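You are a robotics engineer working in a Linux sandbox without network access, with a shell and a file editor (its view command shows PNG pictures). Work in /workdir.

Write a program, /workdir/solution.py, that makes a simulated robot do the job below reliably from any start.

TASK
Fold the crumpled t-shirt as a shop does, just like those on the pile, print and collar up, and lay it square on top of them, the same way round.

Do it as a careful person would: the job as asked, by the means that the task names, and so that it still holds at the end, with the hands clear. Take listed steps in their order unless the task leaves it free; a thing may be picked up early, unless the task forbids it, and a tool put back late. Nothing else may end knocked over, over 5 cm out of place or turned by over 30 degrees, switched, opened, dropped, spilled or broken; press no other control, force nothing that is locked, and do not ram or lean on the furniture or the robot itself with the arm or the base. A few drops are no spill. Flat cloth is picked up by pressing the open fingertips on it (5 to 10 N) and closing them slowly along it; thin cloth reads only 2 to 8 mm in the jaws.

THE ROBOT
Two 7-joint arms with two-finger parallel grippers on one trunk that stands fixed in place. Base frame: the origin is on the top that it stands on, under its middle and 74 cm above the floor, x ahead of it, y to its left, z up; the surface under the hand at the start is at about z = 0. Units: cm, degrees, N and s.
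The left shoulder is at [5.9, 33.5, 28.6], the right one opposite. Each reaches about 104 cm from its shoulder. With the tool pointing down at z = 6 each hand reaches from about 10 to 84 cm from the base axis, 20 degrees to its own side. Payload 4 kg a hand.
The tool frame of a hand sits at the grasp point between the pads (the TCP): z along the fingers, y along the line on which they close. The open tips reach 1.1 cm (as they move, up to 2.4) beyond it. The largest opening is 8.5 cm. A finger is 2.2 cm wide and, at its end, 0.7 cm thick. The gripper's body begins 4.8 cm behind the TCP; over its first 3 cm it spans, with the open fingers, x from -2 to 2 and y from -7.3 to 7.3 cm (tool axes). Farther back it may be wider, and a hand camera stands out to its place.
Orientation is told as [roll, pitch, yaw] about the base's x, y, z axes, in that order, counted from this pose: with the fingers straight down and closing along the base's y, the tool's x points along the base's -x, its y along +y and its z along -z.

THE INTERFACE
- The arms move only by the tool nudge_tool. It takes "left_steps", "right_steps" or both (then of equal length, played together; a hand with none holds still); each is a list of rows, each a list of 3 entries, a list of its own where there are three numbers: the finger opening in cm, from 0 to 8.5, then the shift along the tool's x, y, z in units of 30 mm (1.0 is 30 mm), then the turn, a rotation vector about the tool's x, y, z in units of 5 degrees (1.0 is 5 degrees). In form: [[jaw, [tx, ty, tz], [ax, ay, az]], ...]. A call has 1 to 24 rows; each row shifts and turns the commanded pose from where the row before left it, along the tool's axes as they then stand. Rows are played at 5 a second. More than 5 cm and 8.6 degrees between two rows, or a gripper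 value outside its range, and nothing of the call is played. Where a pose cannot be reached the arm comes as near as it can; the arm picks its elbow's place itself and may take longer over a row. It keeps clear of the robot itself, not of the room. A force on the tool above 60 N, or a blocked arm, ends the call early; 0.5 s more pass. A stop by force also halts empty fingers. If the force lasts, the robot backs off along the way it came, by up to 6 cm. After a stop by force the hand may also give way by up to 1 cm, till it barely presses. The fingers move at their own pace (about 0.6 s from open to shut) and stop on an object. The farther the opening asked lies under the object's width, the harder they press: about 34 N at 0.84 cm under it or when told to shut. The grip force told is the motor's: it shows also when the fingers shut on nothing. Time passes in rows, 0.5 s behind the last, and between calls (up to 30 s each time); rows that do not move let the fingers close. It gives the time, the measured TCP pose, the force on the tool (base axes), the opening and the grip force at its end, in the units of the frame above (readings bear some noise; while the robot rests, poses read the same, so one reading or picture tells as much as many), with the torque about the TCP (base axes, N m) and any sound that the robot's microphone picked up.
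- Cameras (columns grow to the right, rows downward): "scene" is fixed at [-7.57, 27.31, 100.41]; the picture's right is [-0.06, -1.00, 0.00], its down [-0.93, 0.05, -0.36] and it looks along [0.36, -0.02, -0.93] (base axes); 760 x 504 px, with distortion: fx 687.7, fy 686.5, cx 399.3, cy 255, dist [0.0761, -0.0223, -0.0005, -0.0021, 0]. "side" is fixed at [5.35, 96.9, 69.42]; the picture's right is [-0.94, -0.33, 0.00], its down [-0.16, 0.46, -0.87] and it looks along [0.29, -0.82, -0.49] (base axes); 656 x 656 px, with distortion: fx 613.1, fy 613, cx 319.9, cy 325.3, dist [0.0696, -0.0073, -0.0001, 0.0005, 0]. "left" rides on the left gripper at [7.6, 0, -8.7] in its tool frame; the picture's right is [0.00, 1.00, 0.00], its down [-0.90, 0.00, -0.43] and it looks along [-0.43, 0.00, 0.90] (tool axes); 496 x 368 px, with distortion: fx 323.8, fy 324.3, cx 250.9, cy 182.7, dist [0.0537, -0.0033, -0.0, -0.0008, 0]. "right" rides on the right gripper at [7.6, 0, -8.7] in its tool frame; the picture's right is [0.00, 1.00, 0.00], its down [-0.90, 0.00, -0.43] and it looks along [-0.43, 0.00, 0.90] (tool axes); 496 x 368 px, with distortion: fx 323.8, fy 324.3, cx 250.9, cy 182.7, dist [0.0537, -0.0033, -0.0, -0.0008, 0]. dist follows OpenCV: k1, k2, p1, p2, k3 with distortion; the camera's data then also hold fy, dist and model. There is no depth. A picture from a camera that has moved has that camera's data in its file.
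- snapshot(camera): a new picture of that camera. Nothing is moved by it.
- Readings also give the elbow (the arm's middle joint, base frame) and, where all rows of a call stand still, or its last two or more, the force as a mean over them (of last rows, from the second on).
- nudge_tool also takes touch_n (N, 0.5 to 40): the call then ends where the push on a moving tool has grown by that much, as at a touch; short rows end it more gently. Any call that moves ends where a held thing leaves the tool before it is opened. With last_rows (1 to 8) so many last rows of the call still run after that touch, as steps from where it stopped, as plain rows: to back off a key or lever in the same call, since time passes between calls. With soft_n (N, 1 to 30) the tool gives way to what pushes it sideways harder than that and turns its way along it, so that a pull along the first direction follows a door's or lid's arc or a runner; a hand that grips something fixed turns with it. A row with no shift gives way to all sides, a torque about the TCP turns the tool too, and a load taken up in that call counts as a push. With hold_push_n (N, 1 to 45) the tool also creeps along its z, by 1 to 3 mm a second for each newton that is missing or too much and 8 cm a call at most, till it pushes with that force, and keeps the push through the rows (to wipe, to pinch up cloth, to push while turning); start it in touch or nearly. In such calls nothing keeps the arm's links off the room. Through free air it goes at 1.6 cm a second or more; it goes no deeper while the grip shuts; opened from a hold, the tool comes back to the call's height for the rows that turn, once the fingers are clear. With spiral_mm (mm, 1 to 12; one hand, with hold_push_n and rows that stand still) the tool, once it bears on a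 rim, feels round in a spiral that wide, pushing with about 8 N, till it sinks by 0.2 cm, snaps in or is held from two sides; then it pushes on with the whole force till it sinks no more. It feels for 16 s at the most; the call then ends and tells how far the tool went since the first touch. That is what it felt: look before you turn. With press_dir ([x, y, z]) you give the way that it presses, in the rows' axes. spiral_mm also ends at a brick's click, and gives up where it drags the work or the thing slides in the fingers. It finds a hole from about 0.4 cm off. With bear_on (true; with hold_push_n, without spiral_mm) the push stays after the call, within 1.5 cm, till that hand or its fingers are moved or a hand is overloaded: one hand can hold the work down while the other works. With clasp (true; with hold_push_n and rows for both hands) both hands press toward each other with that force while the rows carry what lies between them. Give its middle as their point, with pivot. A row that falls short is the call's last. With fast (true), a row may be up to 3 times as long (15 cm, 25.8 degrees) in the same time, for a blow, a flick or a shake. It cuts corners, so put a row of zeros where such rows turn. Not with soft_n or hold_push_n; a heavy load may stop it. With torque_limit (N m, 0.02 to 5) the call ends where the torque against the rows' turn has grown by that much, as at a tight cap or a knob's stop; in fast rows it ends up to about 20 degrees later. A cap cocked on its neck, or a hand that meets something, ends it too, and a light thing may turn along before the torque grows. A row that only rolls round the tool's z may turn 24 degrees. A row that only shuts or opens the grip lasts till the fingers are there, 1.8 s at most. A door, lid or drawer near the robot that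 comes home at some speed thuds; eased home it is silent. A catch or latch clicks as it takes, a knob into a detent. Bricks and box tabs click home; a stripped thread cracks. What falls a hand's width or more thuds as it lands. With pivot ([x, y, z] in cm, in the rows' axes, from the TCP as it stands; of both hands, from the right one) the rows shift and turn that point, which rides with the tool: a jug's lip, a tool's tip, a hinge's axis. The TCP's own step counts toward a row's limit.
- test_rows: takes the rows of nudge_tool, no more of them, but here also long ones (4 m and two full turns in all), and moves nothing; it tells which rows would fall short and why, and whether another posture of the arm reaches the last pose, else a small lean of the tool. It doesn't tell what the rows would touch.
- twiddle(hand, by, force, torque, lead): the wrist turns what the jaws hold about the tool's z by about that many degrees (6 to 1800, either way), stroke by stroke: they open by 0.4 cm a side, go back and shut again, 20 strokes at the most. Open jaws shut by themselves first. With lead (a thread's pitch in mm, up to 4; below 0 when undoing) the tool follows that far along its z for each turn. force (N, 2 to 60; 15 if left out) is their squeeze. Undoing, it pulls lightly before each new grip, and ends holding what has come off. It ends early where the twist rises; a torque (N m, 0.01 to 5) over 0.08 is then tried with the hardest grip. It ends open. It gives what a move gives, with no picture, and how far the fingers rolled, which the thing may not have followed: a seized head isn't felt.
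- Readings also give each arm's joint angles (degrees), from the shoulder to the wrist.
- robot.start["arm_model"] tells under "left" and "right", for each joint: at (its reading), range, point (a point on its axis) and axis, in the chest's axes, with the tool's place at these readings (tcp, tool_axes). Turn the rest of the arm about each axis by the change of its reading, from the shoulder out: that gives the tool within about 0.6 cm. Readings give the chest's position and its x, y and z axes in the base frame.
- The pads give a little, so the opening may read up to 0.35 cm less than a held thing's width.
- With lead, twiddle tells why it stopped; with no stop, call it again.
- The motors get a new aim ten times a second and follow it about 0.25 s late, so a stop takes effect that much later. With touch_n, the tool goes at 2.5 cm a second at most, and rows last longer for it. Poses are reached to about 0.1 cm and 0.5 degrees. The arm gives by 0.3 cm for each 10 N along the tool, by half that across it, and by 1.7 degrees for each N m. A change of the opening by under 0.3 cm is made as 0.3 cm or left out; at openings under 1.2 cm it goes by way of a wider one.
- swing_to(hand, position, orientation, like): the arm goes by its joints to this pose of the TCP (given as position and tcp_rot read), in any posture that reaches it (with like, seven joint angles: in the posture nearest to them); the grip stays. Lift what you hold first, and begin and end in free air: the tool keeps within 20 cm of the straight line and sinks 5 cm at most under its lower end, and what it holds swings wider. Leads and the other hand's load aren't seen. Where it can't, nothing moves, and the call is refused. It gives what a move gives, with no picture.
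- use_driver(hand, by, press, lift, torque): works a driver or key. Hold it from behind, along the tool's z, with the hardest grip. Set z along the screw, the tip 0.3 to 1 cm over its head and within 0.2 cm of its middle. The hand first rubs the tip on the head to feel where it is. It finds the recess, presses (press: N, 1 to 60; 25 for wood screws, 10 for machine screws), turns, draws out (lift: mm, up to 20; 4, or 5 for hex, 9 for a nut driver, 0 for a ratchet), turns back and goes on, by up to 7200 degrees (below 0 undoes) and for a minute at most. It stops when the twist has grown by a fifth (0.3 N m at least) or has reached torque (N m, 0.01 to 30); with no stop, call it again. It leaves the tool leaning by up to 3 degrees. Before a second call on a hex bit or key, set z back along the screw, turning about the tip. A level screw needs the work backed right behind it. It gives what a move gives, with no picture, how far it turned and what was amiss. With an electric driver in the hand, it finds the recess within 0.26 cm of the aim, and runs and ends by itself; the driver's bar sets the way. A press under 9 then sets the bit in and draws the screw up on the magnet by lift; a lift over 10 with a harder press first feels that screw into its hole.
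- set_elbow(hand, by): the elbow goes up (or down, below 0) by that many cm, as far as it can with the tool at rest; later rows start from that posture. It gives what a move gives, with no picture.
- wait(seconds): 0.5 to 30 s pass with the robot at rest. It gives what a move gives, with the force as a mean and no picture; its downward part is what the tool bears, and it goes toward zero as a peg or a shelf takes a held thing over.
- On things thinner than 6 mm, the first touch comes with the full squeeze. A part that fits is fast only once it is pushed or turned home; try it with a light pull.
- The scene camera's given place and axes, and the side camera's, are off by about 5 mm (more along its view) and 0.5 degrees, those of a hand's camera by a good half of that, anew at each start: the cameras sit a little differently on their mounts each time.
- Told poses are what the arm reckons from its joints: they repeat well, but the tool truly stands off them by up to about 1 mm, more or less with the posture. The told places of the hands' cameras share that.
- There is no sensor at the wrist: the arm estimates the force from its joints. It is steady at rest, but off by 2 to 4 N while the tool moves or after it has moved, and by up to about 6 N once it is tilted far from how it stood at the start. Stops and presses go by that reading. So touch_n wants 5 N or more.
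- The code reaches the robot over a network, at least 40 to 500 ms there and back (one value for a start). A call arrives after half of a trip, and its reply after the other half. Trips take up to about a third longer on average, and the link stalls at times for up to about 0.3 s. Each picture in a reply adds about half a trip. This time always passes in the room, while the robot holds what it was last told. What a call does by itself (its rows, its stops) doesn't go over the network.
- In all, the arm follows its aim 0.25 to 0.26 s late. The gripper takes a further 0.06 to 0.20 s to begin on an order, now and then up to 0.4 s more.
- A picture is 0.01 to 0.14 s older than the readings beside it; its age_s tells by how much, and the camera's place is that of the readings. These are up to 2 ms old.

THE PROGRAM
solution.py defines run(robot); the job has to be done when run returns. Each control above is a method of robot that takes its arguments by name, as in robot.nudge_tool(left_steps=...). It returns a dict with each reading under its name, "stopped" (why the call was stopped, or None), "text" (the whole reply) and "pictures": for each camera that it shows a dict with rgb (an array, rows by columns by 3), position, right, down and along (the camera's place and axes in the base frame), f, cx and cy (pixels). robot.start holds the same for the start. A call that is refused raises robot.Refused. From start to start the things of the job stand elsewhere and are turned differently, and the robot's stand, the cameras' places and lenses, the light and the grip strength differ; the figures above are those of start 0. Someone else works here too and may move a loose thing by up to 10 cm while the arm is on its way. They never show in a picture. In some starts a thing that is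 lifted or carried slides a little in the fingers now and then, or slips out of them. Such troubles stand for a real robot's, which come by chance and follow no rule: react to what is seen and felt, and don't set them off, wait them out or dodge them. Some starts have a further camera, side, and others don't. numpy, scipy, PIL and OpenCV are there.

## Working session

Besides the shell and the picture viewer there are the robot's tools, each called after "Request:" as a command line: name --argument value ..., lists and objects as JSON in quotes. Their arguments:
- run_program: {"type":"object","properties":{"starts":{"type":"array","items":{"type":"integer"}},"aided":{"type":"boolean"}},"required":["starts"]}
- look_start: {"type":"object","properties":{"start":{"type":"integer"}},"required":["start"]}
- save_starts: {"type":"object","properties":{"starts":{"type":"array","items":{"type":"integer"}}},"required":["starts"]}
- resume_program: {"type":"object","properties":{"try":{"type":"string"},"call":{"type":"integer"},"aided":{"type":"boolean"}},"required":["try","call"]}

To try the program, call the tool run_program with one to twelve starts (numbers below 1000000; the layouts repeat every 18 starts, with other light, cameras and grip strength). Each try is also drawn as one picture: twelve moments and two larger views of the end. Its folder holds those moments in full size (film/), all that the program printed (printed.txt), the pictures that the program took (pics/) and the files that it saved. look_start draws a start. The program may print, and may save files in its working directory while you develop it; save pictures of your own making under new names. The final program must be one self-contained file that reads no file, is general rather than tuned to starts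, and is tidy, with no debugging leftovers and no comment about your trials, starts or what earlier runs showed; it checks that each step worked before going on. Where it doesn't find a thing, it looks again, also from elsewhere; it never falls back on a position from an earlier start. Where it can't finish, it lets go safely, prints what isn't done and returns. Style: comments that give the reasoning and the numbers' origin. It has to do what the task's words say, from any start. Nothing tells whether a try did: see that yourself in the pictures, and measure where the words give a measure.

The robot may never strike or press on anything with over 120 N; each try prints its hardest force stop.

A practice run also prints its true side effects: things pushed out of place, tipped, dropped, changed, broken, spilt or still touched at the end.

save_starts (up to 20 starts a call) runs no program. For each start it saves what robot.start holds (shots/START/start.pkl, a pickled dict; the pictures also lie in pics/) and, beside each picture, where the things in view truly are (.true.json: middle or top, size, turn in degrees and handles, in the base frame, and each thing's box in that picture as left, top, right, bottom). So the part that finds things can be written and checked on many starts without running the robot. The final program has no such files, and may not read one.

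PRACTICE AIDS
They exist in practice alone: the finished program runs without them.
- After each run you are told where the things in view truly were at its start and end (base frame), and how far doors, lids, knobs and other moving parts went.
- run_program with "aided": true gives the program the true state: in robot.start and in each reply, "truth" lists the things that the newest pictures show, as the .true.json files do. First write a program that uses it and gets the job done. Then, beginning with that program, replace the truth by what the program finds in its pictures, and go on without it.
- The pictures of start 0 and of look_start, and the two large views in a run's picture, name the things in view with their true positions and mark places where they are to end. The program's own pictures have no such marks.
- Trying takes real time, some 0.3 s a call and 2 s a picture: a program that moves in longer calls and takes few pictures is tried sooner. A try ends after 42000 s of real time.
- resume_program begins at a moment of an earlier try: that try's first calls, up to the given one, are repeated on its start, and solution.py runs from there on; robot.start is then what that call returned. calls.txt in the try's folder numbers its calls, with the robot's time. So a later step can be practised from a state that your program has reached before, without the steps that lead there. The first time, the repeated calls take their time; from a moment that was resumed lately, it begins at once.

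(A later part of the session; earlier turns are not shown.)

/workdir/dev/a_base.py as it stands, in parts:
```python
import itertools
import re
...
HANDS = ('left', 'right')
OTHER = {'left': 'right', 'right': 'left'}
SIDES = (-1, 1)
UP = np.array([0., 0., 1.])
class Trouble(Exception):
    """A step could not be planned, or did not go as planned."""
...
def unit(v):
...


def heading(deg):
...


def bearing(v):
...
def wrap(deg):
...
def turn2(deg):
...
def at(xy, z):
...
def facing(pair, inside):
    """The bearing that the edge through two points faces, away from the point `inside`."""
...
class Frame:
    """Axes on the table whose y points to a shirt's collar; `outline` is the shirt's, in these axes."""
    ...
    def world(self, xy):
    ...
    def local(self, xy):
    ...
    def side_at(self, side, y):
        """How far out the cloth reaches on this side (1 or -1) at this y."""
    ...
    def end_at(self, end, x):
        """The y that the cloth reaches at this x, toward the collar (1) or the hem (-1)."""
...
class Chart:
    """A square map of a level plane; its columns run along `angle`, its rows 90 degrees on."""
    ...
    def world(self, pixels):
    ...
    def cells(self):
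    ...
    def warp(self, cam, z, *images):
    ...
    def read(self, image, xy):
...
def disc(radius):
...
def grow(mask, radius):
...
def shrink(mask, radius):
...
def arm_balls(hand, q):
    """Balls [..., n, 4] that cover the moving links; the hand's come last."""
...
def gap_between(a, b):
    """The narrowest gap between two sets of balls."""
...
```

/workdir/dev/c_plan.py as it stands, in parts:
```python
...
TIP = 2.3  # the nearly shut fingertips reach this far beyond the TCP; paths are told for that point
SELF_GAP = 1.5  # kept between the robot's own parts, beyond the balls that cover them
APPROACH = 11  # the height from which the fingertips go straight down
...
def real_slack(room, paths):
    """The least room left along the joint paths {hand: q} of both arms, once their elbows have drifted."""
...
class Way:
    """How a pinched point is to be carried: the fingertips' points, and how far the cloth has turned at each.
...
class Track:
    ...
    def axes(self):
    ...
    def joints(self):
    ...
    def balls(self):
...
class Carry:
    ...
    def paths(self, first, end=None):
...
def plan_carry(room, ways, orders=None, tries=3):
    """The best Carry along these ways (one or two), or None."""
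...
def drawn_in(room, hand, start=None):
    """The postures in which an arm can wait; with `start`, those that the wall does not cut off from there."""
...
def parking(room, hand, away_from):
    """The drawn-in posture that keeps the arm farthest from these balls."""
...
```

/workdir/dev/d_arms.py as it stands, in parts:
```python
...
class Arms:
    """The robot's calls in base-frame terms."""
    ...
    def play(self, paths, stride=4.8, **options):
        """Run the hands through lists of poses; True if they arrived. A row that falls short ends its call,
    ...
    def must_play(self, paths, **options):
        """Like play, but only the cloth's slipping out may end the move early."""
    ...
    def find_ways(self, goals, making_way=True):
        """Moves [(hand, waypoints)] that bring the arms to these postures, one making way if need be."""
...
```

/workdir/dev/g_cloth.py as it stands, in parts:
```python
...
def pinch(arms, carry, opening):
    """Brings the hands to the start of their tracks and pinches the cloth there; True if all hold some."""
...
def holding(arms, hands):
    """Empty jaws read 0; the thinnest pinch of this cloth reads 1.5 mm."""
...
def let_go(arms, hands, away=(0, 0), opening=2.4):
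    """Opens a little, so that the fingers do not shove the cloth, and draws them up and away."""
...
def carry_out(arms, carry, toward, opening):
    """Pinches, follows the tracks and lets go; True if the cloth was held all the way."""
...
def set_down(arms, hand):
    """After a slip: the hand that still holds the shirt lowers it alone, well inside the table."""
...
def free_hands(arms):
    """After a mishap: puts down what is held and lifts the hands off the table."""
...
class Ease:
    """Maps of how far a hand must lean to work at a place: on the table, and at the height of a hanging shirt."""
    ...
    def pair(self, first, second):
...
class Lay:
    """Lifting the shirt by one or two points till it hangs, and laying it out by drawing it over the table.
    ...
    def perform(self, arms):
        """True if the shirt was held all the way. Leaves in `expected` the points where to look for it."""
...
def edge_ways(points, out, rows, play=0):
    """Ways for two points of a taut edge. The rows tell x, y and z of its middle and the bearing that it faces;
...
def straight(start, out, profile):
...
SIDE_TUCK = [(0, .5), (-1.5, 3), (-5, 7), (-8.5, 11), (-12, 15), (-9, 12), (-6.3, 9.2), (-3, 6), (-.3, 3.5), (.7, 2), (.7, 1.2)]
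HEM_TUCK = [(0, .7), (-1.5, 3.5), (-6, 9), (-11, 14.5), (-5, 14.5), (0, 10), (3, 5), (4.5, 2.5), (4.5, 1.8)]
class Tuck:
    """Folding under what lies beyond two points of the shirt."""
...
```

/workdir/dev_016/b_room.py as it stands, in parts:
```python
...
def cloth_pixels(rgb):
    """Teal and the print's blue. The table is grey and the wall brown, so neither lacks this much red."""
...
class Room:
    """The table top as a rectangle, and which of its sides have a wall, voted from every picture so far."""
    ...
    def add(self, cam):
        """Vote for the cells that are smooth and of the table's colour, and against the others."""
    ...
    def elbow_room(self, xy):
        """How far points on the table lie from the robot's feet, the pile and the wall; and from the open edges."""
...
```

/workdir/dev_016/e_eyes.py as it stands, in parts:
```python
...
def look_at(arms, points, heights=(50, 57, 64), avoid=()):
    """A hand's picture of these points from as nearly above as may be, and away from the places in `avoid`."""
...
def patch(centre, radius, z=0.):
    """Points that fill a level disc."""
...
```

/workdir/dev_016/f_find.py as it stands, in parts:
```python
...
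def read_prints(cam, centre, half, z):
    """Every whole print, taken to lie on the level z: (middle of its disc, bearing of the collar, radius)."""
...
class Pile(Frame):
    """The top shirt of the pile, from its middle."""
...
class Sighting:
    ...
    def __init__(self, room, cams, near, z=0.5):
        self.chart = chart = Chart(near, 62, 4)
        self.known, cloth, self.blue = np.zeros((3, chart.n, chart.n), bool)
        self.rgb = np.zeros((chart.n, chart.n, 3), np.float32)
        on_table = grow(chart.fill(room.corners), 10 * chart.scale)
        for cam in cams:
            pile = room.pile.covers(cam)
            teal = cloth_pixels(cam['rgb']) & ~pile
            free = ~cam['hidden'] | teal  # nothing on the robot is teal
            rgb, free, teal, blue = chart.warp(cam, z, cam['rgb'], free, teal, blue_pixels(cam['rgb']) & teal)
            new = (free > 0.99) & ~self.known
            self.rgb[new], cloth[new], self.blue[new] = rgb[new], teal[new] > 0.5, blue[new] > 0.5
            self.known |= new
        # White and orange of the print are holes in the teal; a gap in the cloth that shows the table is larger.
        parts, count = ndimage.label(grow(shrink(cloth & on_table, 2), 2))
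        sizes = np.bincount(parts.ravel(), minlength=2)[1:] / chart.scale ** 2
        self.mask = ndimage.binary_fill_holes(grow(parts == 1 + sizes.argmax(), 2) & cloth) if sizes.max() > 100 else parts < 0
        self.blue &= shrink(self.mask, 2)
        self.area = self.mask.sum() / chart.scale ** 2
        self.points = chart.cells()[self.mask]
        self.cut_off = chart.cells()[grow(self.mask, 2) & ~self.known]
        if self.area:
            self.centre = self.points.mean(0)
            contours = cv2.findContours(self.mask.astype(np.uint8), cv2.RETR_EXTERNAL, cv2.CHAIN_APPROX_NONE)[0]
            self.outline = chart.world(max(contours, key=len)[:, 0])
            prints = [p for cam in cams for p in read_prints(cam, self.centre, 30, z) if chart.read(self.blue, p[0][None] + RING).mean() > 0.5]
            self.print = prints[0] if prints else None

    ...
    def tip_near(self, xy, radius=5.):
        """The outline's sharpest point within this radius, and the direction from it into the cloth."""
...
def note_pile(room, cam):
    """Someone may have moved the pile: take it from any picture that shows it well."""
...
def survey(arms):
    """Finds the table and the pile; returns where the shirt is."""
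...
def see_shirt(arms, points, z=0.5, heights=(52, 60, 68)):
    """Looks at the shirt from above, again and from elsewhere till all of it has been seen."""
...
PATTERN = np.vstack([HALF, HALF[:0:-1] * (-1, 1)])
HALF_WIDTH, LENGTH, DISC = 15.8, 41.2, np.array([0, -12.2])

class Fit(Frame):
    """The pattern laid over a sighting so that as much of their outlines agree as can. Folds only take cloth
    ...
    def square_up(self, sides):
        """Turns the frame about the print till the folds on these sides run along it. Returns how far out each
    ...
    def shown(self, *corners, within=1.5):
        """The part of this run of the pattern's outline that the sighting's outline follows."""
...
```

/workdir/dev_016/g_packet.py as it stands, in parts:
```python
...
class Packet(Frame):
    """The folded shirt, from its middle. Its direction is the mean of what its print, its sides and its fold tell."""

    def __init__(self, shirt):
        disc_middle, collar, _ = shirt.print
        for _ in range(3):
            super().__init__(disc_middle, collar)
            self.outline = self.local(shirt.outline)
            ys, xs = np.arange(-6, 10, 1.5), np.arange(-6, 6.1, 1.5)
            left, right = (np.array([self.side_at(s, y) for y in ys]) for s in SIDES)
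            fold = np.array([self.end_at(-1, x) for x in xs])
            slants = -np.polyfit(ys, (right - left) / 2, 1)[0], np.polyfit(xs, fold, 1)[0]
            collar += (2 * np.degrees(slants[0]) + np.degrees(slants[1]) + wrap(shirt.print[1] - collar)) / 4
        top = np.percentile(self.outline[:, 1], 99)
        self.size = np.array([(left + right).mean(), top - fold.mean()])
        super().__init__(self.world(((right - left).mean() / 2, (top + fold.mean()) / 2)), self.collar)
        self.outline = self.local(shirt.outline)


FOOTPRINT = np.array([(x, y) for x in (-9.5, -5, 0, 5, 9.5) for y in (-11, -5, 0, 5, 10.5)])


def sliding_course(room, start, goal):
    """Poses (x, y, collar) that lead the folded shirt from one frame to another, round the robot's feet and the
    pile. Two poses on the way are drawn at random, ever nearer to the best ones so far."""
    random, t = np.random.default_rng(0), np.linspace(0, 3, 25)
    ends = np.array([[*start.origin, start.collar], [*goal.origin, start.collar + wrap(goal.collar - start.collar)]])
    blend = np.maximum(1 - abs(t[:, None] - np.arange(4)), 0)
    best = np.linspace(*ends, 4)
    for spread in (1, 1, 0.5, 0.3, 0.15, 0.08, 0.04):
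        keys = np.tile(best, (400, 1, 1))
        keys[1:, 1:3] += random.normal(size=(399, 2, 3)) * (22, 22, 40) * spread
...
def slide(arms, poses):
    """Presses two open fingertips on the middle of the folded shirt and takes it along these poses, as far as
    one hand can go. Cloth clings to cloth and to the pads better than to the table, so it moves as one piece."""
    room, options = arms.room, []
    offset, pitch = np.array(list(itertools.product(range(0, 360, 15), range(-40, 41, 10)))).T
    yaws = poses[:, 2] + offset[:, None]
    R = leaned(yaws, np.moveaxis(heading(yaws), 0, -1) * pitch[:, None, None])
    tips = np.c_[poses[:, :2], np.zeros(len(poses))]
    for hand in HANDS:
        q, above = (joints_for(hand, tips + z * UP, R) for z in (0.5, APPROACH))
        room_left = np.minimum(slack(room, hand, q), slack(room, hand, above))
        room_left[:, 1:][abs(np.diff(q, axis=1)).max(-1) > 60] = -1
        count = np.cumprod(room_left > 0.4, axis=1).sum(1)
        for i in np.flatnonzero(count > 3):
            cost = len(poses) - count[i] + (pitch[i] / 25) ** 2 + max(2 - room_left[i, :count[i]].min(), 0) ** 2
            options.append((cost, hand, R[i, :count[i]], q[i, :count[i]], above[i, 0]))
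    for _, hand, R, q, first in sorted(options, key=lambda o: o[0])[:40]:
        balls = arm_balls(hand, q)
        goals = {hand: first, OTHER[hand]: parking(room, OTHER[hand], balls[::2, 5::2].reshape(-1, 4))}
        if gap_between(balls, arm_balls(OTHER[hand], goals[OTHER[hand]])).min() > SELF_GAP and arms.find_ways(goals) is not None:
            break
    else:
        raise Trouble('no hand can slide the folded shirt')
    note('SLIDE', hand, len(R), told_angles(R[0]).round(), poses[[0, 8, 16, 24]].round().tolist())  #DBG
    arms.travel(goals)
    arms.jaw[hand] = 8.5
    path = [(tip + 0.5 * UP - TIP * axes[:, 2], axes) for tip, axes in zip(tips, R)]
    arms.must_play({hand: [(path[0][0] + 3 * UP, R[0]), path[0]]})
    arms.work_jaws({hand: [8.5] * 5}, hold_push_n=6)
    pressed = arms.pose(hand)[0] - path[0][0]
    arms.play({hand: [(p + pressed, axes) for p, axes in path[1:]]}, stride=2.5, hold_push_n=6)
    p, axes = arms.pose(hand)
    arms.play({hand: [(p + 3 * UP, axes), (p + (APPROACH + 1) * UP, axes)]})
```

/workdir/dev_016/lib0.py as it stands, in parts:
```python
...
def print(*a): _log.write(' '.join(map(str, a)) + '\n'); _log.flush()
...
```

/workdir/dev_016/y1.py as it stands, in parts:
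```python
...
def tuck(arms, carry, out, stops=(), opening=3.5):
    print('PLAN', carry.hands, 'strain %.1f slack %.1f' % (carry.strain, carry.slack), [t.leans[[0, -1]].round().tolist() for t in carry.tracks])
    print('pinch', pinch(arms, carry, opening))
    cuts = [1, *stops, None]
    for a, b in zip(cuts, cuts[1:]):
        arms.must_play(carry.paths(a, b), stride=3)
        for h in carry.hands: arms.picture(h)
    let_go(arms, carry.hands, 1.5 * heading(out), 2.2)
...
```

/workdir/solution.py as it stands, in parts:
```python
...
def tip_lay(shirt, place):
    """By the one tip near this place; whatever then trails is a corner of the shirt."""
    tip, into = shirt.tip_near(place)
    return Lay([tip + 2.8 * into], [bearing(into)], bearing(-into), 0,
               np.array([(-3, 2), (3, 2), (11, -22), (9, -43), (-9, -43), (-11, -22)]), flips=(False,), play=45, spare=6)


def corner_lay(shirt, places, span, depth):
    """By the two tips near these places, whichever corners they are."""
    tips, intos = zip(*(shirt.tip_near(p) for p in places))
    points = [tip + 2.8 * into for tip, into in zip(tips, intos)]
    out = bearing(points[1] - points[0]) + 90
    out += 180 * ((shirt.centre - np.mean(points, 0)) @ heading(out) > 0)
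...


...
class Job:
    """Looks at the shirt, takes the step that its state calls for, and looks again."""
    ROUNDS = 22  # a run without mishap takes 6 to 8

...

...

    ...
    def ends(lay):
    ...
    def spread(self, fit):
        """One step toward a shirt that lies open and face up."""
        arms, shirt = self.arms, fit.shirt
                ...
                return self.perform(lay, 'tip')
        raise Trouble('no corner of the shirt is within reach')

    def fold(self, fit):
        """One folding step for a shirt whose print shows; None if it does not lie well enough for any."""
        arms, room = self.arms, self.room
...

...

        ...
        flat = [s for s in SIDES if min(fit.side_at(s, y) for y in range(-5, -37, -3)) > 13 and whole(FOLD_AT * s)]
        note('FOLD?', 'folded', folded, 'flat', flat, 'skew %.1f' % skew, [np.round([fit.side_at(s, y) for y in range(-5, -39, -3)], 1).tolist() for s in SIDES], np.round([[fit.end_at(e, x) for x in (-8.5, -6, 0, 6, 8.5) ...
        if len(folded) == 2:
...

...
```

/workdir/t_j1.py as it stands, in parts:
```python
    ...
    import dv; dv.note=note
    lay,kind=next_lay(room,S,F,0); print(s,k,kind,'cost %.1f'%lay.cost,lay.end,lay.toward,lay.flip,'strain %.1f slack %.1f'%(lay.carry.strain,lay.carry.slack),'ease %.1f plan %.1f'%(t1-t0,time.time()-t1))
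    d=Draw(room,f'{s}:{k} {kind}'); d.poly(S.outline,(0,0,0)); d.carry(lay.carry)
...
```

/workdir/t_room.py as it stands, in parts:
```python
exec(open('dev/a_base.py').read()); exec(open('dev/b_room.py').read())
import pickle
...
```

```bash
cd /workdir && python3 - <<'E'
s=open('dev/g_packet.py').read()
s=s.replace('''        top = np.percentile(self.outline[:, 1], 99)
        self.size = np.array([(left + right).mean(), top - fold.mean()])
        super().__init__(self.world(((right - left).mean() / 2, (top + fold.mean()) / 2)), self.collar)
        self.outline = self.local(shirt.outline)
''','''        top = np.percentile(self.outline[:, 1], 99)
        self.size = np.array([(left + right).mean(), top - fold.mean()])
        super().__init__(self.world(((right - left).mean() / 2, (top + fold.mean()) / 2)), self.collar)
        self.outline, self.disc = self.local(shirt.outline), self.local(disc_middle)
        self.jutting = (abs(self.outline) - self.size / 2).max()
        self.filled = shirt.area / self.size.prod()

    def fault(self):
        """What keeps it from being like the pile's shirts, if anything. The task allows 2.5 cm in size and 1.5 cm
        sticking out; it spreads by about 1 cm more on its way up."""
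        if (abs(self.size + (0.7, 0) - Pile.size) > 2.3).any():
            return 'it measures %.1f by %.1f cm' % tuple(self.size)
        if self.jutting > 1.5 or self.filled < 0.88:
            return 'it is not square'
        if abs(self.disc[0]) > 1.5 or not 11 < self.size[1] / 2 - self.disc[1] < 14.5:
            return 'its collar is not in the middle of its edge'
        return None
''')
s=s.replace('''        goals = {hand: first, OTHER[hand]: parking(room, OTHER[hand], balls[::2, 5::2].reshape(-1, 4))}
        if gap_between(balls, arm_balls(OTHER[hand], goals[OTHER[hand]])).min() > SELF_GAP and arms.find_ways(goals) is not None:
            break
''','''        rest = parking(room, OTHER[hand], arm_balls(hand, q[::2])[:, 5::2].reshape(-1, 4))
        goals = {hand: first, OTHER[hand]: rest}
        if real_slack(room, {hand: np.vstack([first, q]), OTHER[hand]: rest[None]}) > 0 and arms.find_ways(goals) is not None:
            break
''').replace('''        balls = arm_balls(hand, q)
        rest =''','''        rest =''')
s+='''

class Climb:
    """Drawing the folded shirt on to the pile from the pile's collar side, by both ends of its fold. The loose
    end stays pressed on the table or the pile all the way, and the pile's edge combs the lower half straight.
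    The hands go high over that edge: a flatter pull would drag the pile's top shirt along."""
    INSET = 1.6  # with the jaws 4 cm open, one fingertip lands just beyond the fold, so no ridge is left behind it
    LIFT = [(0, .8), (-.5, 4), (-.5, 8), (1, 12)]  # ahead and up
    OVER = [(10, 9), (4, 11), (-2, 12.5), (-5.5, 9.5)]  # along the pile and above it
    DOWN = [(3.8, 5), (3.1, 2.8), (3.1, 2)]  # short of where the fold is to lie, and above the pile

    def __init__(self, frame, length):
        self.frame, self.length = frame, length

    def plan(self, room, tries=4):
        frame, pile = self.frame, room.pile
        out = frame.collar + 180
        final = out + wrap(pile.collar - frame.collar)
        above = [[*pile.world((0, y)), pile.top + z, final] for y, z in self.OVER + [(y - self.length / 2, z) for y, z in self.DOWN]]
        # Where a hand cannot reach the far end of the fold, it takes hold nearer to the middle.
        for xs in ((-6.6, 6.6), (-4.5, 7), (-7, 4.5)):
            points, aside = frame.world([(x, self.INSET - self.length / 2) for x in xs]), np.mean(xs) * pile.axes[:, 0]
            rows = np.vstack([straight(points.mean(0), out, self.LIFT), np.add(above, (*aside, 0, 0))])
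            rows[3] += (rows[4] - rows[3]) * (0.3, 0.3, 0, 0.3)
            self.carry = plan_carry(room, edge_ways(points, out, rows, play=15), tries=tries)
            if self.carry:
                return True
        return False


def in_berth(pile, frame):
    x, y = pile.local(frame.origin)
    return abs(x) < 11 and 23 < y < 31 and abs(wrap(frame.collar - pile.collar)) < 22


def berths(room, length):
    """Frames at the pile's collar side from which to climb, the straightest and roomiest first.
    The jaws need 5.6 cm between their middle and the pile."""
    pile, found = room.pile, []
    for x, turn in itertools.product(range(-9, 10, 3), range(-16, 17, 8)):
        cos, sin = heading(abs(turn))
        frame = Frame(pile.world((x, pile.size[1] / 2 + 5.6 + 6.6 * sin + (length / 2 - Climb.INSET) * cos)), pile.collar + turn)
        blocked, edge = room.elbow_room(frame.world(FOOTPRINT))
        crowded = (np.maximum(0.5 - blocked, 0) ** 2).sum() / 5 + (np.maximum(-edge, 0) ** 2).sum() / 10
        found.append((crowded + (x / 5) ** 2 + (turn / 10) ** 2, frame))
    return [frame for _, frame in sorted(found, key=lambda f: f[0])]


def fault_on_pile(pile, cam):
    """What is amiss with the shirt that was laid on the pile, as told by its print and by the outline of all
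    the cloth there; None if nothing is."""
    prints = read_prints(cam, pile.centre, 20, pile.top + 2)
    if not prints:
        return 'its print does not show'
    middle, collar, _ = prints[0]
    chart = Chart(pile.centre, 22, 4, pile.collar - 90)
    parts = ndimage.label(shrink(chart.warp(cam, pile.top + 1, cloth_pixels(cam['rgb']))[0] > 0.5, 1))[0]
    cloth = grow(parts == 1 + np.bincount(parts.ravel())[1:].argmax(), 1)
    over = (abs(pile.local(chart.cells()[cloth])) - pile.size / 2).max()
    off, turn = pile.local(middle) - (0, Packet.DISC_AT), wrap(collar - pile.collar)
    note('ON PILE', off.round(1), 'turn %.1f over %.1f' % (turn, over))  #DBG
    if over > 2.3 or abs(off).max() > 2 or abs(turn) > 8:
        return 'it lies %.1f cm off, %.0f degrees askew and %.1f cm over the edge' % (abs(off).max(), abs(turn), over)
    return None


def take_off(arms):
    """Takes a shirt that lies badly off the pile, and puts it on the table."""
    room, pile = arms.room, arms.room.pile
    for xy in ((0, -8), (0, 0), (0, 7), (6, 0), (-6, 0)):
        tips = [at(pile.world(xy), pile.top + z) for z in (0.8, 5, 14, 24, 32)]
        carry = plan_carry(room, [Way(tips, 0, pile.collar, play=90)])
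        if carry and arms.find_ways(carry.approach) is not None:
            if pinch(arms, carry, 5):
                arms.must_play(carry.paths(1))
                set_down(arms, carry.hands[0])
                return patch(arms.tip(carry.hands[0])[:2], 24)
            let_go(arms, carry.hands)
    return patch(pile.centre, 26)
'''
s=s.replace('''fold tell."""
''','''fold tell."""
    DISC_AT = -1.0  # where its print lies along its length
''')
open('dev/g_packet.py','w').write(s)

s=open('dev/f_find.py').read()
s=s.replace('''        self.known, cloth, self.blue = np.zeros((3, chart.n, chart.n), bool)''','''        self.known, cloth, self.blue = np.zeros((3, chart.n, chart.n), bool)''')
s+='''
    def face_up(self):
        """Whether the body lies print up. Blue at the very outline, with no text to go with it, is on a flap."""
        shirt = self.shirt
        if shirt.print:
            return True
        cell, red = shirt.chart.scale ** -2, shirt.rgb[..., 0] / np.maximum(shirt.rgb[..., 1], 1)
        text = (red > np.median(red[shirt.mask]) + 0.2) & (red < 1.1) & shrink(shirt.mask, 6) & ~grow(shirt.blue, 5)
        on_flap = (shirt.blue & ~shrink(shirt.mask, 6)).sum() * cell > 1.5
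        note('text %.1f blue %.1f' % (text.sum() * cell, shirt.blue.sum() * cell), 'on flap', on_flap)  #DBG
        return text.sum() * cell > 2 or (shirt.blue.sum() * cell > 4 and not on_flap)
'''
open('dev/f_find.py','w').write(s)
E
cat > dev/h_job.py <<'E'


# ---------------------------------------------------------------- choosing the next step

# Where the side folds are pinched, at the shoulder and at the hem. They bulge out to the pile's half width of
# 9.45 cm, most at the shoulders, where the folded sleeves push.
FOLD_AT = (7.2, 8.0)
HALF_AT = -23.4  # where the cross fold is pinched: the pile's length below the collar, and the fold's own bend
SHOULDER_Y, HEM_Y = -3.4, -38.4
V = dict(fold=FOLD_AT)  #DBG


def note(*what):  #DBG
    pass  #DBG


def tip_lay(shirt, place):
    """By the one tip near this place; whatever then trails is a corner of the shirt."""
    tip, into = shirt.tip_near(place)
    return Lay([tip + 2.8 * into], [bearing(into)], bearing(-into), 0,
               np.array([(-3, 2), (3, 2), (11, -22), (9, -43), (-9, -43), (-11, -22)]), flips=(False,), play=45, spare=6)


def corner_lay(shirt, places, span, depth):
    """By the two tips near these places, whichever corners they are."""
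    tips, intos = zip(*(shirt.tip_near(p) for p in places))
    points = [tip + 2.8 * into for tip, into in zip(tips, intos)]
    shape = np.array([(-span / 2, 1), (span / 2, 1), (17, -8), (15, -depth), (-15, -depth), (-17, -8)])
    return Lay(points, [bearing(into) for into in intos], facing(points, shirt.centre), span, shape,
               splay=60, spare=max(depth - 34, 4))


class EdgeLay(Lay):
    """A lay by two points along one edge. `holds` tell for each where it is on the pattern, so that it is known
    how the shirt will lie, where it is on the table, and the bearing along which to close (None: across the edge)."""

    def __init__(self, fit, holds, span, flip=False, outline=PATTERN, **options):
        grips, points, closings = zip(*holds)
        out, self.grips = facing(points, fit.world(MIDDLE)), np.multiply(grips, (-1 if flip else 1, 1))
        self.middle, self.normal = self.grips.mean(0), facing(self.grips, MIDDLE)
        super().__init__(points, [out if c is None else c for c in closings], out, span,
                         (outline - self.middle) @ turn2(self.normal - 90), flips=(flip,), spare=8,
                         lean=0 if flip else 22, **options)

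    def frame(self, end, toward):
        collar = toward + 90 - self.normal
        return Frame(end - turn2(collar - 90) @ self.middle, collar)


def flat_hold(fit, x, y):
    return (x, y), fit.world((x, y)), None


def corner_hold(fit, corner, grip):
    tip, into = fit.shirt.tip_near(fit.world(corner), 5.5)
    return grip, tip + 2.8 * into, bearing(into)


def hem_hold(fit, side):
    return corner_hold(fit, (side * HALF_WIDTH, -LENGTH), (side * 14, -39))


def side_lay(fit, side, flip):
    """By the hem's corner and the sleeve on one side. A flip folds the held edge over, which does least harm here."""
    if fit.shown((side * 8, -0.3), (side * 13.5, -2.8), (side * 18, -5.8)) > 0.8:
        upper = flat_hold(fit, side * 17, -7.5)
    else:
        upper = corner_hold(fit, (side * 24, -10), (side * 21.5, -11))
    return EdgeLay(fit, [upper, hem_hold(fit, side)], 38, flip)


ARMS_DOWN = np.clip(PATTERN, (-20, -99), (20, 99))  # the sleeves droop when the shirt hangs by an end


def hem_lay(fit, flip):
    """By both corners of the hem, which lets the neck fall open."""
    return EdgeLay(fit, [hem_hold(fit, s) for s in SIDES], 32, flip, ARMS_DOWN)


def shoulder_lay(fit):
    """By both shoulders, which lets the hem fall open."""
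    xs = [s * np.clip(fit.side_at(s, -6) - 2.5, 6.5, 12) for s in SIDES]
    holds = [flat_hold(fit, x, fit.end_at(1, x) - 2.6) for x in xs]
    return EdgeLay(fit, holds, xs[1] - xs[0] + 0.4, outline=ARMS_DOWN, known=True, play=15)


def fold_line(fit, xs):
    """Where a side fold is pinched: just inside the shoulder seam and the hem."""
    return np.array([(xs[0], fit.end_at(1, xs[0]) - 2.8), (xs[1], fit.end_at(-1, xs[1]) + 2.8)])


def usual_fold_line(side):
    return np.c_[np.multiply(side, FOLD_AT), (SHOULDER_Y, HEM_Y)]


def folding_lay(fit, xs):
    """By a fold line: its flap hangs behind the body and ends up under it, and the other side falls open."""
    grips = fold_line(fit, xs)
    return EdgeLay(fit, [flat_hold(fit, *g) for g in grips], np.linalg.norm(grips[0] - grips[1]) + 0.4, known=True, play=15)


def cross_line(middle=0.):
    return np.array([(middle + s * 6.4, HALF_AT) for s in SIDES])


def plan_opening(arms, lay):
    """Placed so that the first fold is in reach."""
    def merit(ends, toward):
        frame = lay.frame(ends, toward)
        return sum(0.5 * arms.room.ease.pair(*map(frame.world, usual_fold_line(s))) for s in SIDES)

    return lay.plan(arms, merit)


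def plan_folding(arms, lay):
    """Placed so that the other two folds are possible."""
    room = arms.room
    later = [(usual_fold_line(-np.sign(lay.middle[0])), SIDE_TUCK), (cross_line(), HEM_TUCK)]

    def merit(ends, toward):
        return sum(room.ease.pair(*map(lay.frame(ends, toward).world, grips)) for grips, _ in later)

    def check(end, toward):
        tucks = [Tuck(lay.frame(end, toward), *fold) for fold in later]
        if not all(tuck.plan(room) for tuck in tucks):
            return np.inf
        return sum(tuck.carry.strain / 3 + 2 * max(0.8 - tuck.carry.slack, 0) for tuck in tucks)

    return lay.plan(arms, merit, check)


def plan_bunch(arms, lay):
    """Placed so that two hands can reach both ends of what trails."""
    return lay.plan(arms, lambda ends, toward: 2 * arms.room.ease.pair(ends, ends - 38 * heading(toward)))


class Job:
    """Looks at the shirt, takes the step that its state calls for, and looks again.
    Each step returns the points at which the shirt is to be looked for next."""
    ROUNDS = 45  # a run without mishap takes about 10
    MISHAPS = 8
    ATTEMPTS = 3  # at laying it on the pile
    LAY_WORTH = 8  # how much awkwardness of a plan weighs as much as one more lay

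    def __init__(self, arms):
        self.arms, self.room = arms, arms.room
        self.last, self.used, self.attempts = (None, None), collections.Counter(), 0
        self.undone = 'the shirt is not yet spread out, folded or on the pile'

    def look(self, points):
        close = np.ptp(points[:, :2], axis=0).max() < 33
        return see_shirt(self.arms, points, *((2, (40, 46)) if close else (0.8, (52, 60, 68))))

    def run(self):
        arms, room, mishaps = self.arms, self.room, 0
        expected = patch(survey(arms), 20)
        room.waiting = {h: drawn_in(room, h, arms.joints(h)) for h in HANDS}
        room.ease = Ease(room)
        for _ in range(self.ROUNDS):
            try:
                expected = self.step(self.look(expected))
            except Trouble as trouble:
                note('TROUBLE', trouble)  #DBG
                mishaps += 1
                if mishaps > self.MISHAPS:
                    raise
                free_hands(arms)
                expected = self.search()
            if expected is None:
                return
        raise Trouble('it would not lie well enough')

    def search(self):
        """Where the shirt is after a mishap; if not on the table, it has got on to the pile."""
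        self.last = (None, None)
        try:
            return patch(survey(self.arms, afresh=True), 24)
        except Trouble:
            return take_off(self.arms)

    def step(self, shirt):
        fit = Fit(shirt)
        if shirt.print and shirt.area < 620 and fit.end_at(-1, 0) > -29:
            packet = Packet(shirt)
            note('PACKET', packet.size.round(1), 'jut %.1f fill %.2f' % (packet.jutting, packet.filled), packet.disc.round(1), packet.fault(), [round(packet.side_at(1, y) + packet.side_at(-1, y), 1) for y in range(8, -10, -4)], self.room.pile.local(packet.origin).round(1), round(wrap(packet.collar - self.room.pile.collar)))  #DBG
            if not packet.fault() or self.used['refold'] >= self.ATTEMPTS:
                return self.deliver(packet)
            self.used['refold'] += 1
        elif shirt.print:
            expected = self.fold(fit)
            if expected is not None:
                return expected
        self.undone = 'the shirt is not yet spread out, folded or on the pile'
        return self.spread(Fit(shirt))

    def best_of(self, options):
        """Performs the best of the lays (further lays that it leaves to do, kind, lay, planner), if any can be
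        planned. A kind that was used lately without getting on counts for less."""
        best = None
        for to_go, kind, lay, planner in sorted(options, key=lambda o: o[0] + 0.7 * self.used[o[1]]):
            handicap = self.LAY_WORTH * (to_go + 0.7 * self.used[kind])
            if best and best[0] < handicap + 2:
                break
            if planner(self.arms, lay) and (best is None or handicap + lay.cost < best[0]):
                best = handicap + lay.cost, kind, lay
            note('  option', kind, to_go, getattr(lay, 'cost', None))  #DBG
        if best is None:
            return None
        _, kind, lay = best
        note('LAY', kind, 'cost %.1f' % lay.cost, lay.end, round(lay.toward), 'flip', lay.flip, lay.carry.hands, 'strain %.1f slack %.1f' % (lay.carry.strain, lay.carry.slack))  #DBG
        self.used[kind] += 1
        held = lay.perform(self.arms)
        note('held', held)  #DBG
        self.last = (kind, [t.tips[-1, :2] for t in lay.carry.tracks]) if held else (None, None)
        return lay.expected

    def spread(self, fit):
        """One step toward a shirt that lies open and face up."""
        shirt, (kind, ends) = fit.shirt, self.last
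        hull = cv2.convexHull(shirt.outline.astype(np.float32))[:, 0]
        options = self.edge_lays(fit) if shirt.print or (shirt.area > 700 and fit.agreement > 0.3) else []
        if kind == 'tip':
            far = hull[np.linalg.norm(hull - ends[0], axis=1).argmax()]
            options.append((2, 'pair', corner_lay(shirt, [ends[0], far], 48, 31), lambda arms, lay: lay.plan(arms)))
        elif kind in ('pair', 'apex'):
            # What hung lowest between two corners is a third one.
            apex = hull[abs((hull - ends[0]) @ turn2(90) @ unit(ends[1] - ends[0])).argmax()]
            options += [(3, 'apex', corner_lay(shirt, [apex, end], 42, 43), lambda arms, lay: lay.plan(arms)) for end in ends]
        if shirt.area > 700:
            apart = np.linalg.norm(hull[:, None] - hull, axis=-1)
            widest = hull[list(np.unravel_index(apart.argmax(), apart.shape))]
            options.append((3.2, 'pair', corner_lay(shirt, widest, 48, 31), lambda arms, lay: lay.plan(arms)))
        expected = self.best_of(options)
        for place in sorted(hull, key=lambda p: -np.linalg.norm(p - shirt.centre))[::3]:
            if expected is None:
                self.used = collections.Counter(refold=self.used['refold'])
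                expected = self.best_of([(0, 'tip', tip_lay(shirt, place), plan_bunch)])
        if expected is None:
            raise Trouble('no corner of the shirt is within reach')
        return expected

    def edge_lays(self, fit):
        """Hanging pulls out the folds that run along the held edge, so it is best held opposite to them."""
        up = fit.face_up()
        sides = [s for s in SIDES if fit.shown((s * HALF_WIDTH, -20), (s * HALF_WIDTH, 3 - LENGTH), within=1.8) > 0.7]
        neck = fit.shown((-9, -0.7), (-5.2, 1), (0, 0), (5.2, 1), (9, -0.7), within=1.8) > 0.85
        hem = fit.shown((-11, -LENGTH), (11, -LENGTH), within=2.2) > 0.8
        note('OPEN agreement %.2f' % fit.agreement, 'up', up, 'sides', sides, 'neck', neck, 'hem', hem)  #DBG
        options = [((0.5 if neck and hem else 1) + 0.3 * (not up), 'side', side_lay(fit, s, not up)) for s in sides]
        if hem:
            options.append((2 if not up else 0.8 if neck else 0.2, 'hem', hem_lay(fit, not up)))
        if neck and up:
            options.append((1.2 if hem else 0.8, 'shoulders', shoulder_lay(fit)))
        return [option + (plan_opening,) for option in options if option[0] + 0.7 * self.used[option[1]] < 4]

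    def fold(self, fit):
        """One folding step for a shirt whose print shows; None if it does not lie well enough for any."""
        narrow = [s for s in SIDES if all(4 < fit.side_at(s, y) < 12 for y in range(-6, -37, -3))]
        folds = fit.square_up(narrow) if narrow else {}
        skew = abs(wrap(fit.collar - fit.shirt.print[1]))

        def whole(side):
            return all(-2.8 < fit.end_at(1, x) < 2.5 and -2.5 < fit.end_at(-1, x) + LENGTH < 3.5 for x in (0, 6 * side))

        folded = [s for s in narrow if skew < 8 and 6 < folds[s].min() and folds[s].max() < 10.6 and whole(s)]
        flat = [s for s in SIDES if min(fit.side_at(s, y) for y in range(-5, -37, -3)) > 12.5 and whole(s)]
        note('FOLD?', 'folded', folded, 'flat', flat, 'skew %.1f' % skew, [np.round([fit.side_at(s, y) for y in range(-5, -39, -3)], 1).tolist() for s in SIDES], np.round([[fit.end_at(e, x) for x in (-8.5, -6, 0, 6, 8.5)] for e in (1, -1)], 1).tolist())  #DBG
        if len(folded) == 2:
            grips = cross_line((folds[1][5:7] - folds[-1][5:7]).mean() / 2)
            self.undone = 'the shirt is folded lengthwise only, and not on the pile'
            if self.tuck(Tuck(fit, grips, HEM_TUCK), 4):
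                return patch(fit.world((0, -14)), 16, 2)
        elif folded and flat:
            # The second fold makes up half of what the first is off.
            off = np.array([folds[folded[0]][:3].mean(), folds[folded[0]][-3:].mean()]) - V['fold'] - 0.3
            grips = fold_line(fit, flat[0] * (V['fold'] - np.clip(off / 2, -0.6, 0.6)))
            if self.tuck(Tuck(fit, grips, SIDE_TUCK), 3.5):
                return patch(fit.world(MIDDLE), 24)
        lines = [np.multiply(s, V['fold']) for s in flat] or [s * (folds[s][[0, -1]] - 2) for s in folded]
        return self.best_of([(0, 'fold', folding_lay(fit, xs), plan_folding) for xs in lines])

    def tuck(self, tuck, opening):
        if not (tuck.plan(self.room, tries=6) and self.arms.find_ways(tuck.carry.approach) is not None):
            return False
        note('TUCK', tuck.carry.hands, 'strain %.1f slack %.1f' % (tuck.carry.strain, tuck.carry.slack))  #DBG
        self.last = (None, None)
        carry_out(self.arms, tuck.carry, tuck.out, opening)
        return True

    def deliver(self, packet):
        """One step toward the top of the pile; None when the shirt lies there as it should."""
        arms, room, length = self.arms, self.room, packet.size[1]
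        self.undone = 'the shirt is folded, but not on the pile'
        if in_berth(room.pile, packet):
            note_pile(room, self.pile_picture(0))
            climb = Climb(packet, length)
            if in_berth(room.pile, packet) and climb.plan(room, tries=8) and arms.find_ways(climb.carry.approach) is not None:
                note('CLIMB', climb.carry.hands, 'strain %.1f slack %.1f' % (climb.carry.strain, climb.carry.slack), [t.leans[[0, -1]].round().tolist() for t in climb.carry.tracks])  #DBG
                return self.stack(climb, packet)
        berth = next((frame for frame in berths(room, length)[:14] if Climb(frame, length).plan(room)), None)
        if berth is None:
            raise Trouble('two hands cannot reach over the pile')
        return patch(slide(arms, sliding_course(room, packet, berth)), 16, 2)

    def pile_picture(self, above):
        pile = self.room.pile
        return look_at(self.arms, patch(pile.centre, 16, pile.top + above), heights=(38, 44))

    def stack(self, climb, packet):
        arms, carry, pile = self.arms, climb.carry, self.room.pile
        if not pinch(arms, carry, 4):
            let_go(arms, carry.hands)
            return patch(packet.origin, 16, 2)
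        arms.must_play(carry.paths(1), stride=3)
        held = holding(arms, carry.hands) == carry.hands
        if not held:
            free_hands(arms)
            return self.search()
        let_go(arms, carry.hands, heading(pile.collar + 180))
        self.attempts += 1
        fault = fault_on_pile(pile, self.pile_picture(2))
        note('FAULT', fault)  #DBG
        if fault and self.attempts >= self.ATTEMPTS:
            print('Not done: the shirt is on the pile, but %s.' % fault)
        elif fault:
            return take_off(arms)
        return None


def run(robot):
    job = Job(Arms(robot, Room()))
    try:
        job.run()
    except (Trouble, robot.Refused) as trouble:
        print('Not done: %s (%s).' % (job.undone, trouble))
        free_hands(job.arms)
E
python3 - <<'E'
def sub(f,a,b):
    s=open(f).read(); assert s.count(a)>=1,(f,a); open(f,'w').write(s.replace(a,b,1))
sub('dev/a_base.py','import itertools','import collections\nimport itertools')
sub('dev/f_find.py',"HALF_WIDTH, LENGTH, DISC = 15.8, 41.2, np.array([0, -12.2])","HALF_WIDTH, LENGTH, DISC, MIDDLE = 15.8, 41.2, np.array([0, -12.2]), np.array([0, -20])")
sub('dev/g_packet.py','''    arms.play({hand: [(p + 3 * UP, axes), (p + (APPROACH + 1) * UP, axes)]})
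''','''    arms.play({hand: [(p + 3 * UP, axes), (p + (APPROACH + 1) * UP, axes)]})
    return (p + TIP * axes[:, 2])[:2]
''')
sub('dev/g_packet.py',"so it moves as one piece.\"\"\"","so it moves as one piece.\n    Returns where it is then.\"\"\"")
E
sed -n '/^def survey/,/^def see_shirt/p' dev/f_find.py | head -50
```

```text
def survey(arms):
    """Finds the table and the pile; returns where the shirt is."""
    room, pictures = arms.room, arms.robot.start['pictures']
    cams = [arms.mark(name, pictures[name]) for name in ('scene', 'side', 'left', 'right') if name in pictures]
    for cam in cams:
        room.add(cam)
        room.fit()
    chart, visited = room.chart, []
    cells = chart.cells()
    for _ in range(9):
        piles = [p for cam in cams[::-1] for p in piles_in(cam, room.corners.mean(0), 80)]
        room.pile = piles[0] if piles else None
        on_table = grow(chart.fill(room.corners), 4)
        seen, cloth = np.zeros((2, chart.n, chart.n))
        for cam in cams:
            free = ~cam['hidden'] & ~(room.pile.covers(cam) if room.pile else False)
            free, teal = chart.warp(cam, 2, free, cloth_pixels(cam['rgb']) & free)
            seen, cloth = seen + free, cloth + teal
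        parts, count = ndimage.label(shrink(on_table & (cloth > 0.5 * seen + 0.1), 1))
        blobs = sorted((cells[parts == i + 1] for i in range(count)), key=len, reverse=True)
        blobs = [b.mean(0) for b in blobs if len(b) > 25]
        if room.pile and blobs:
            return blobs[0]
        # Something is missing: look at any cloth not yet seen from above, then at the largest unseen part of the table.
        unseen = ndimage.uniform_filter((grow(on_table, 8) & (seen < 0.5)) + 0.01 * on_table, 31) * shrink(on_table, 10)
        for place in visited:
            unseen[np.linalg.norm(cells - place, axis=-1) < 18] = 0
        places = [b for b in blobs if all(np.linalg.norm(b - v) > 12 for v in visited)]
        visited.append(places[0] if places else cells.reshape(-1, 2)[unseen.argmax()])
        cams.append(look_at(arms, patch(visited[-1], 24)))
        room.fit()
    raise Trouble('the %s was not found' % ('shirt' if room.pile else 'pile'))


def see_shirt(arms, points, z=0.5, heights=(52, 60, 68)):
```

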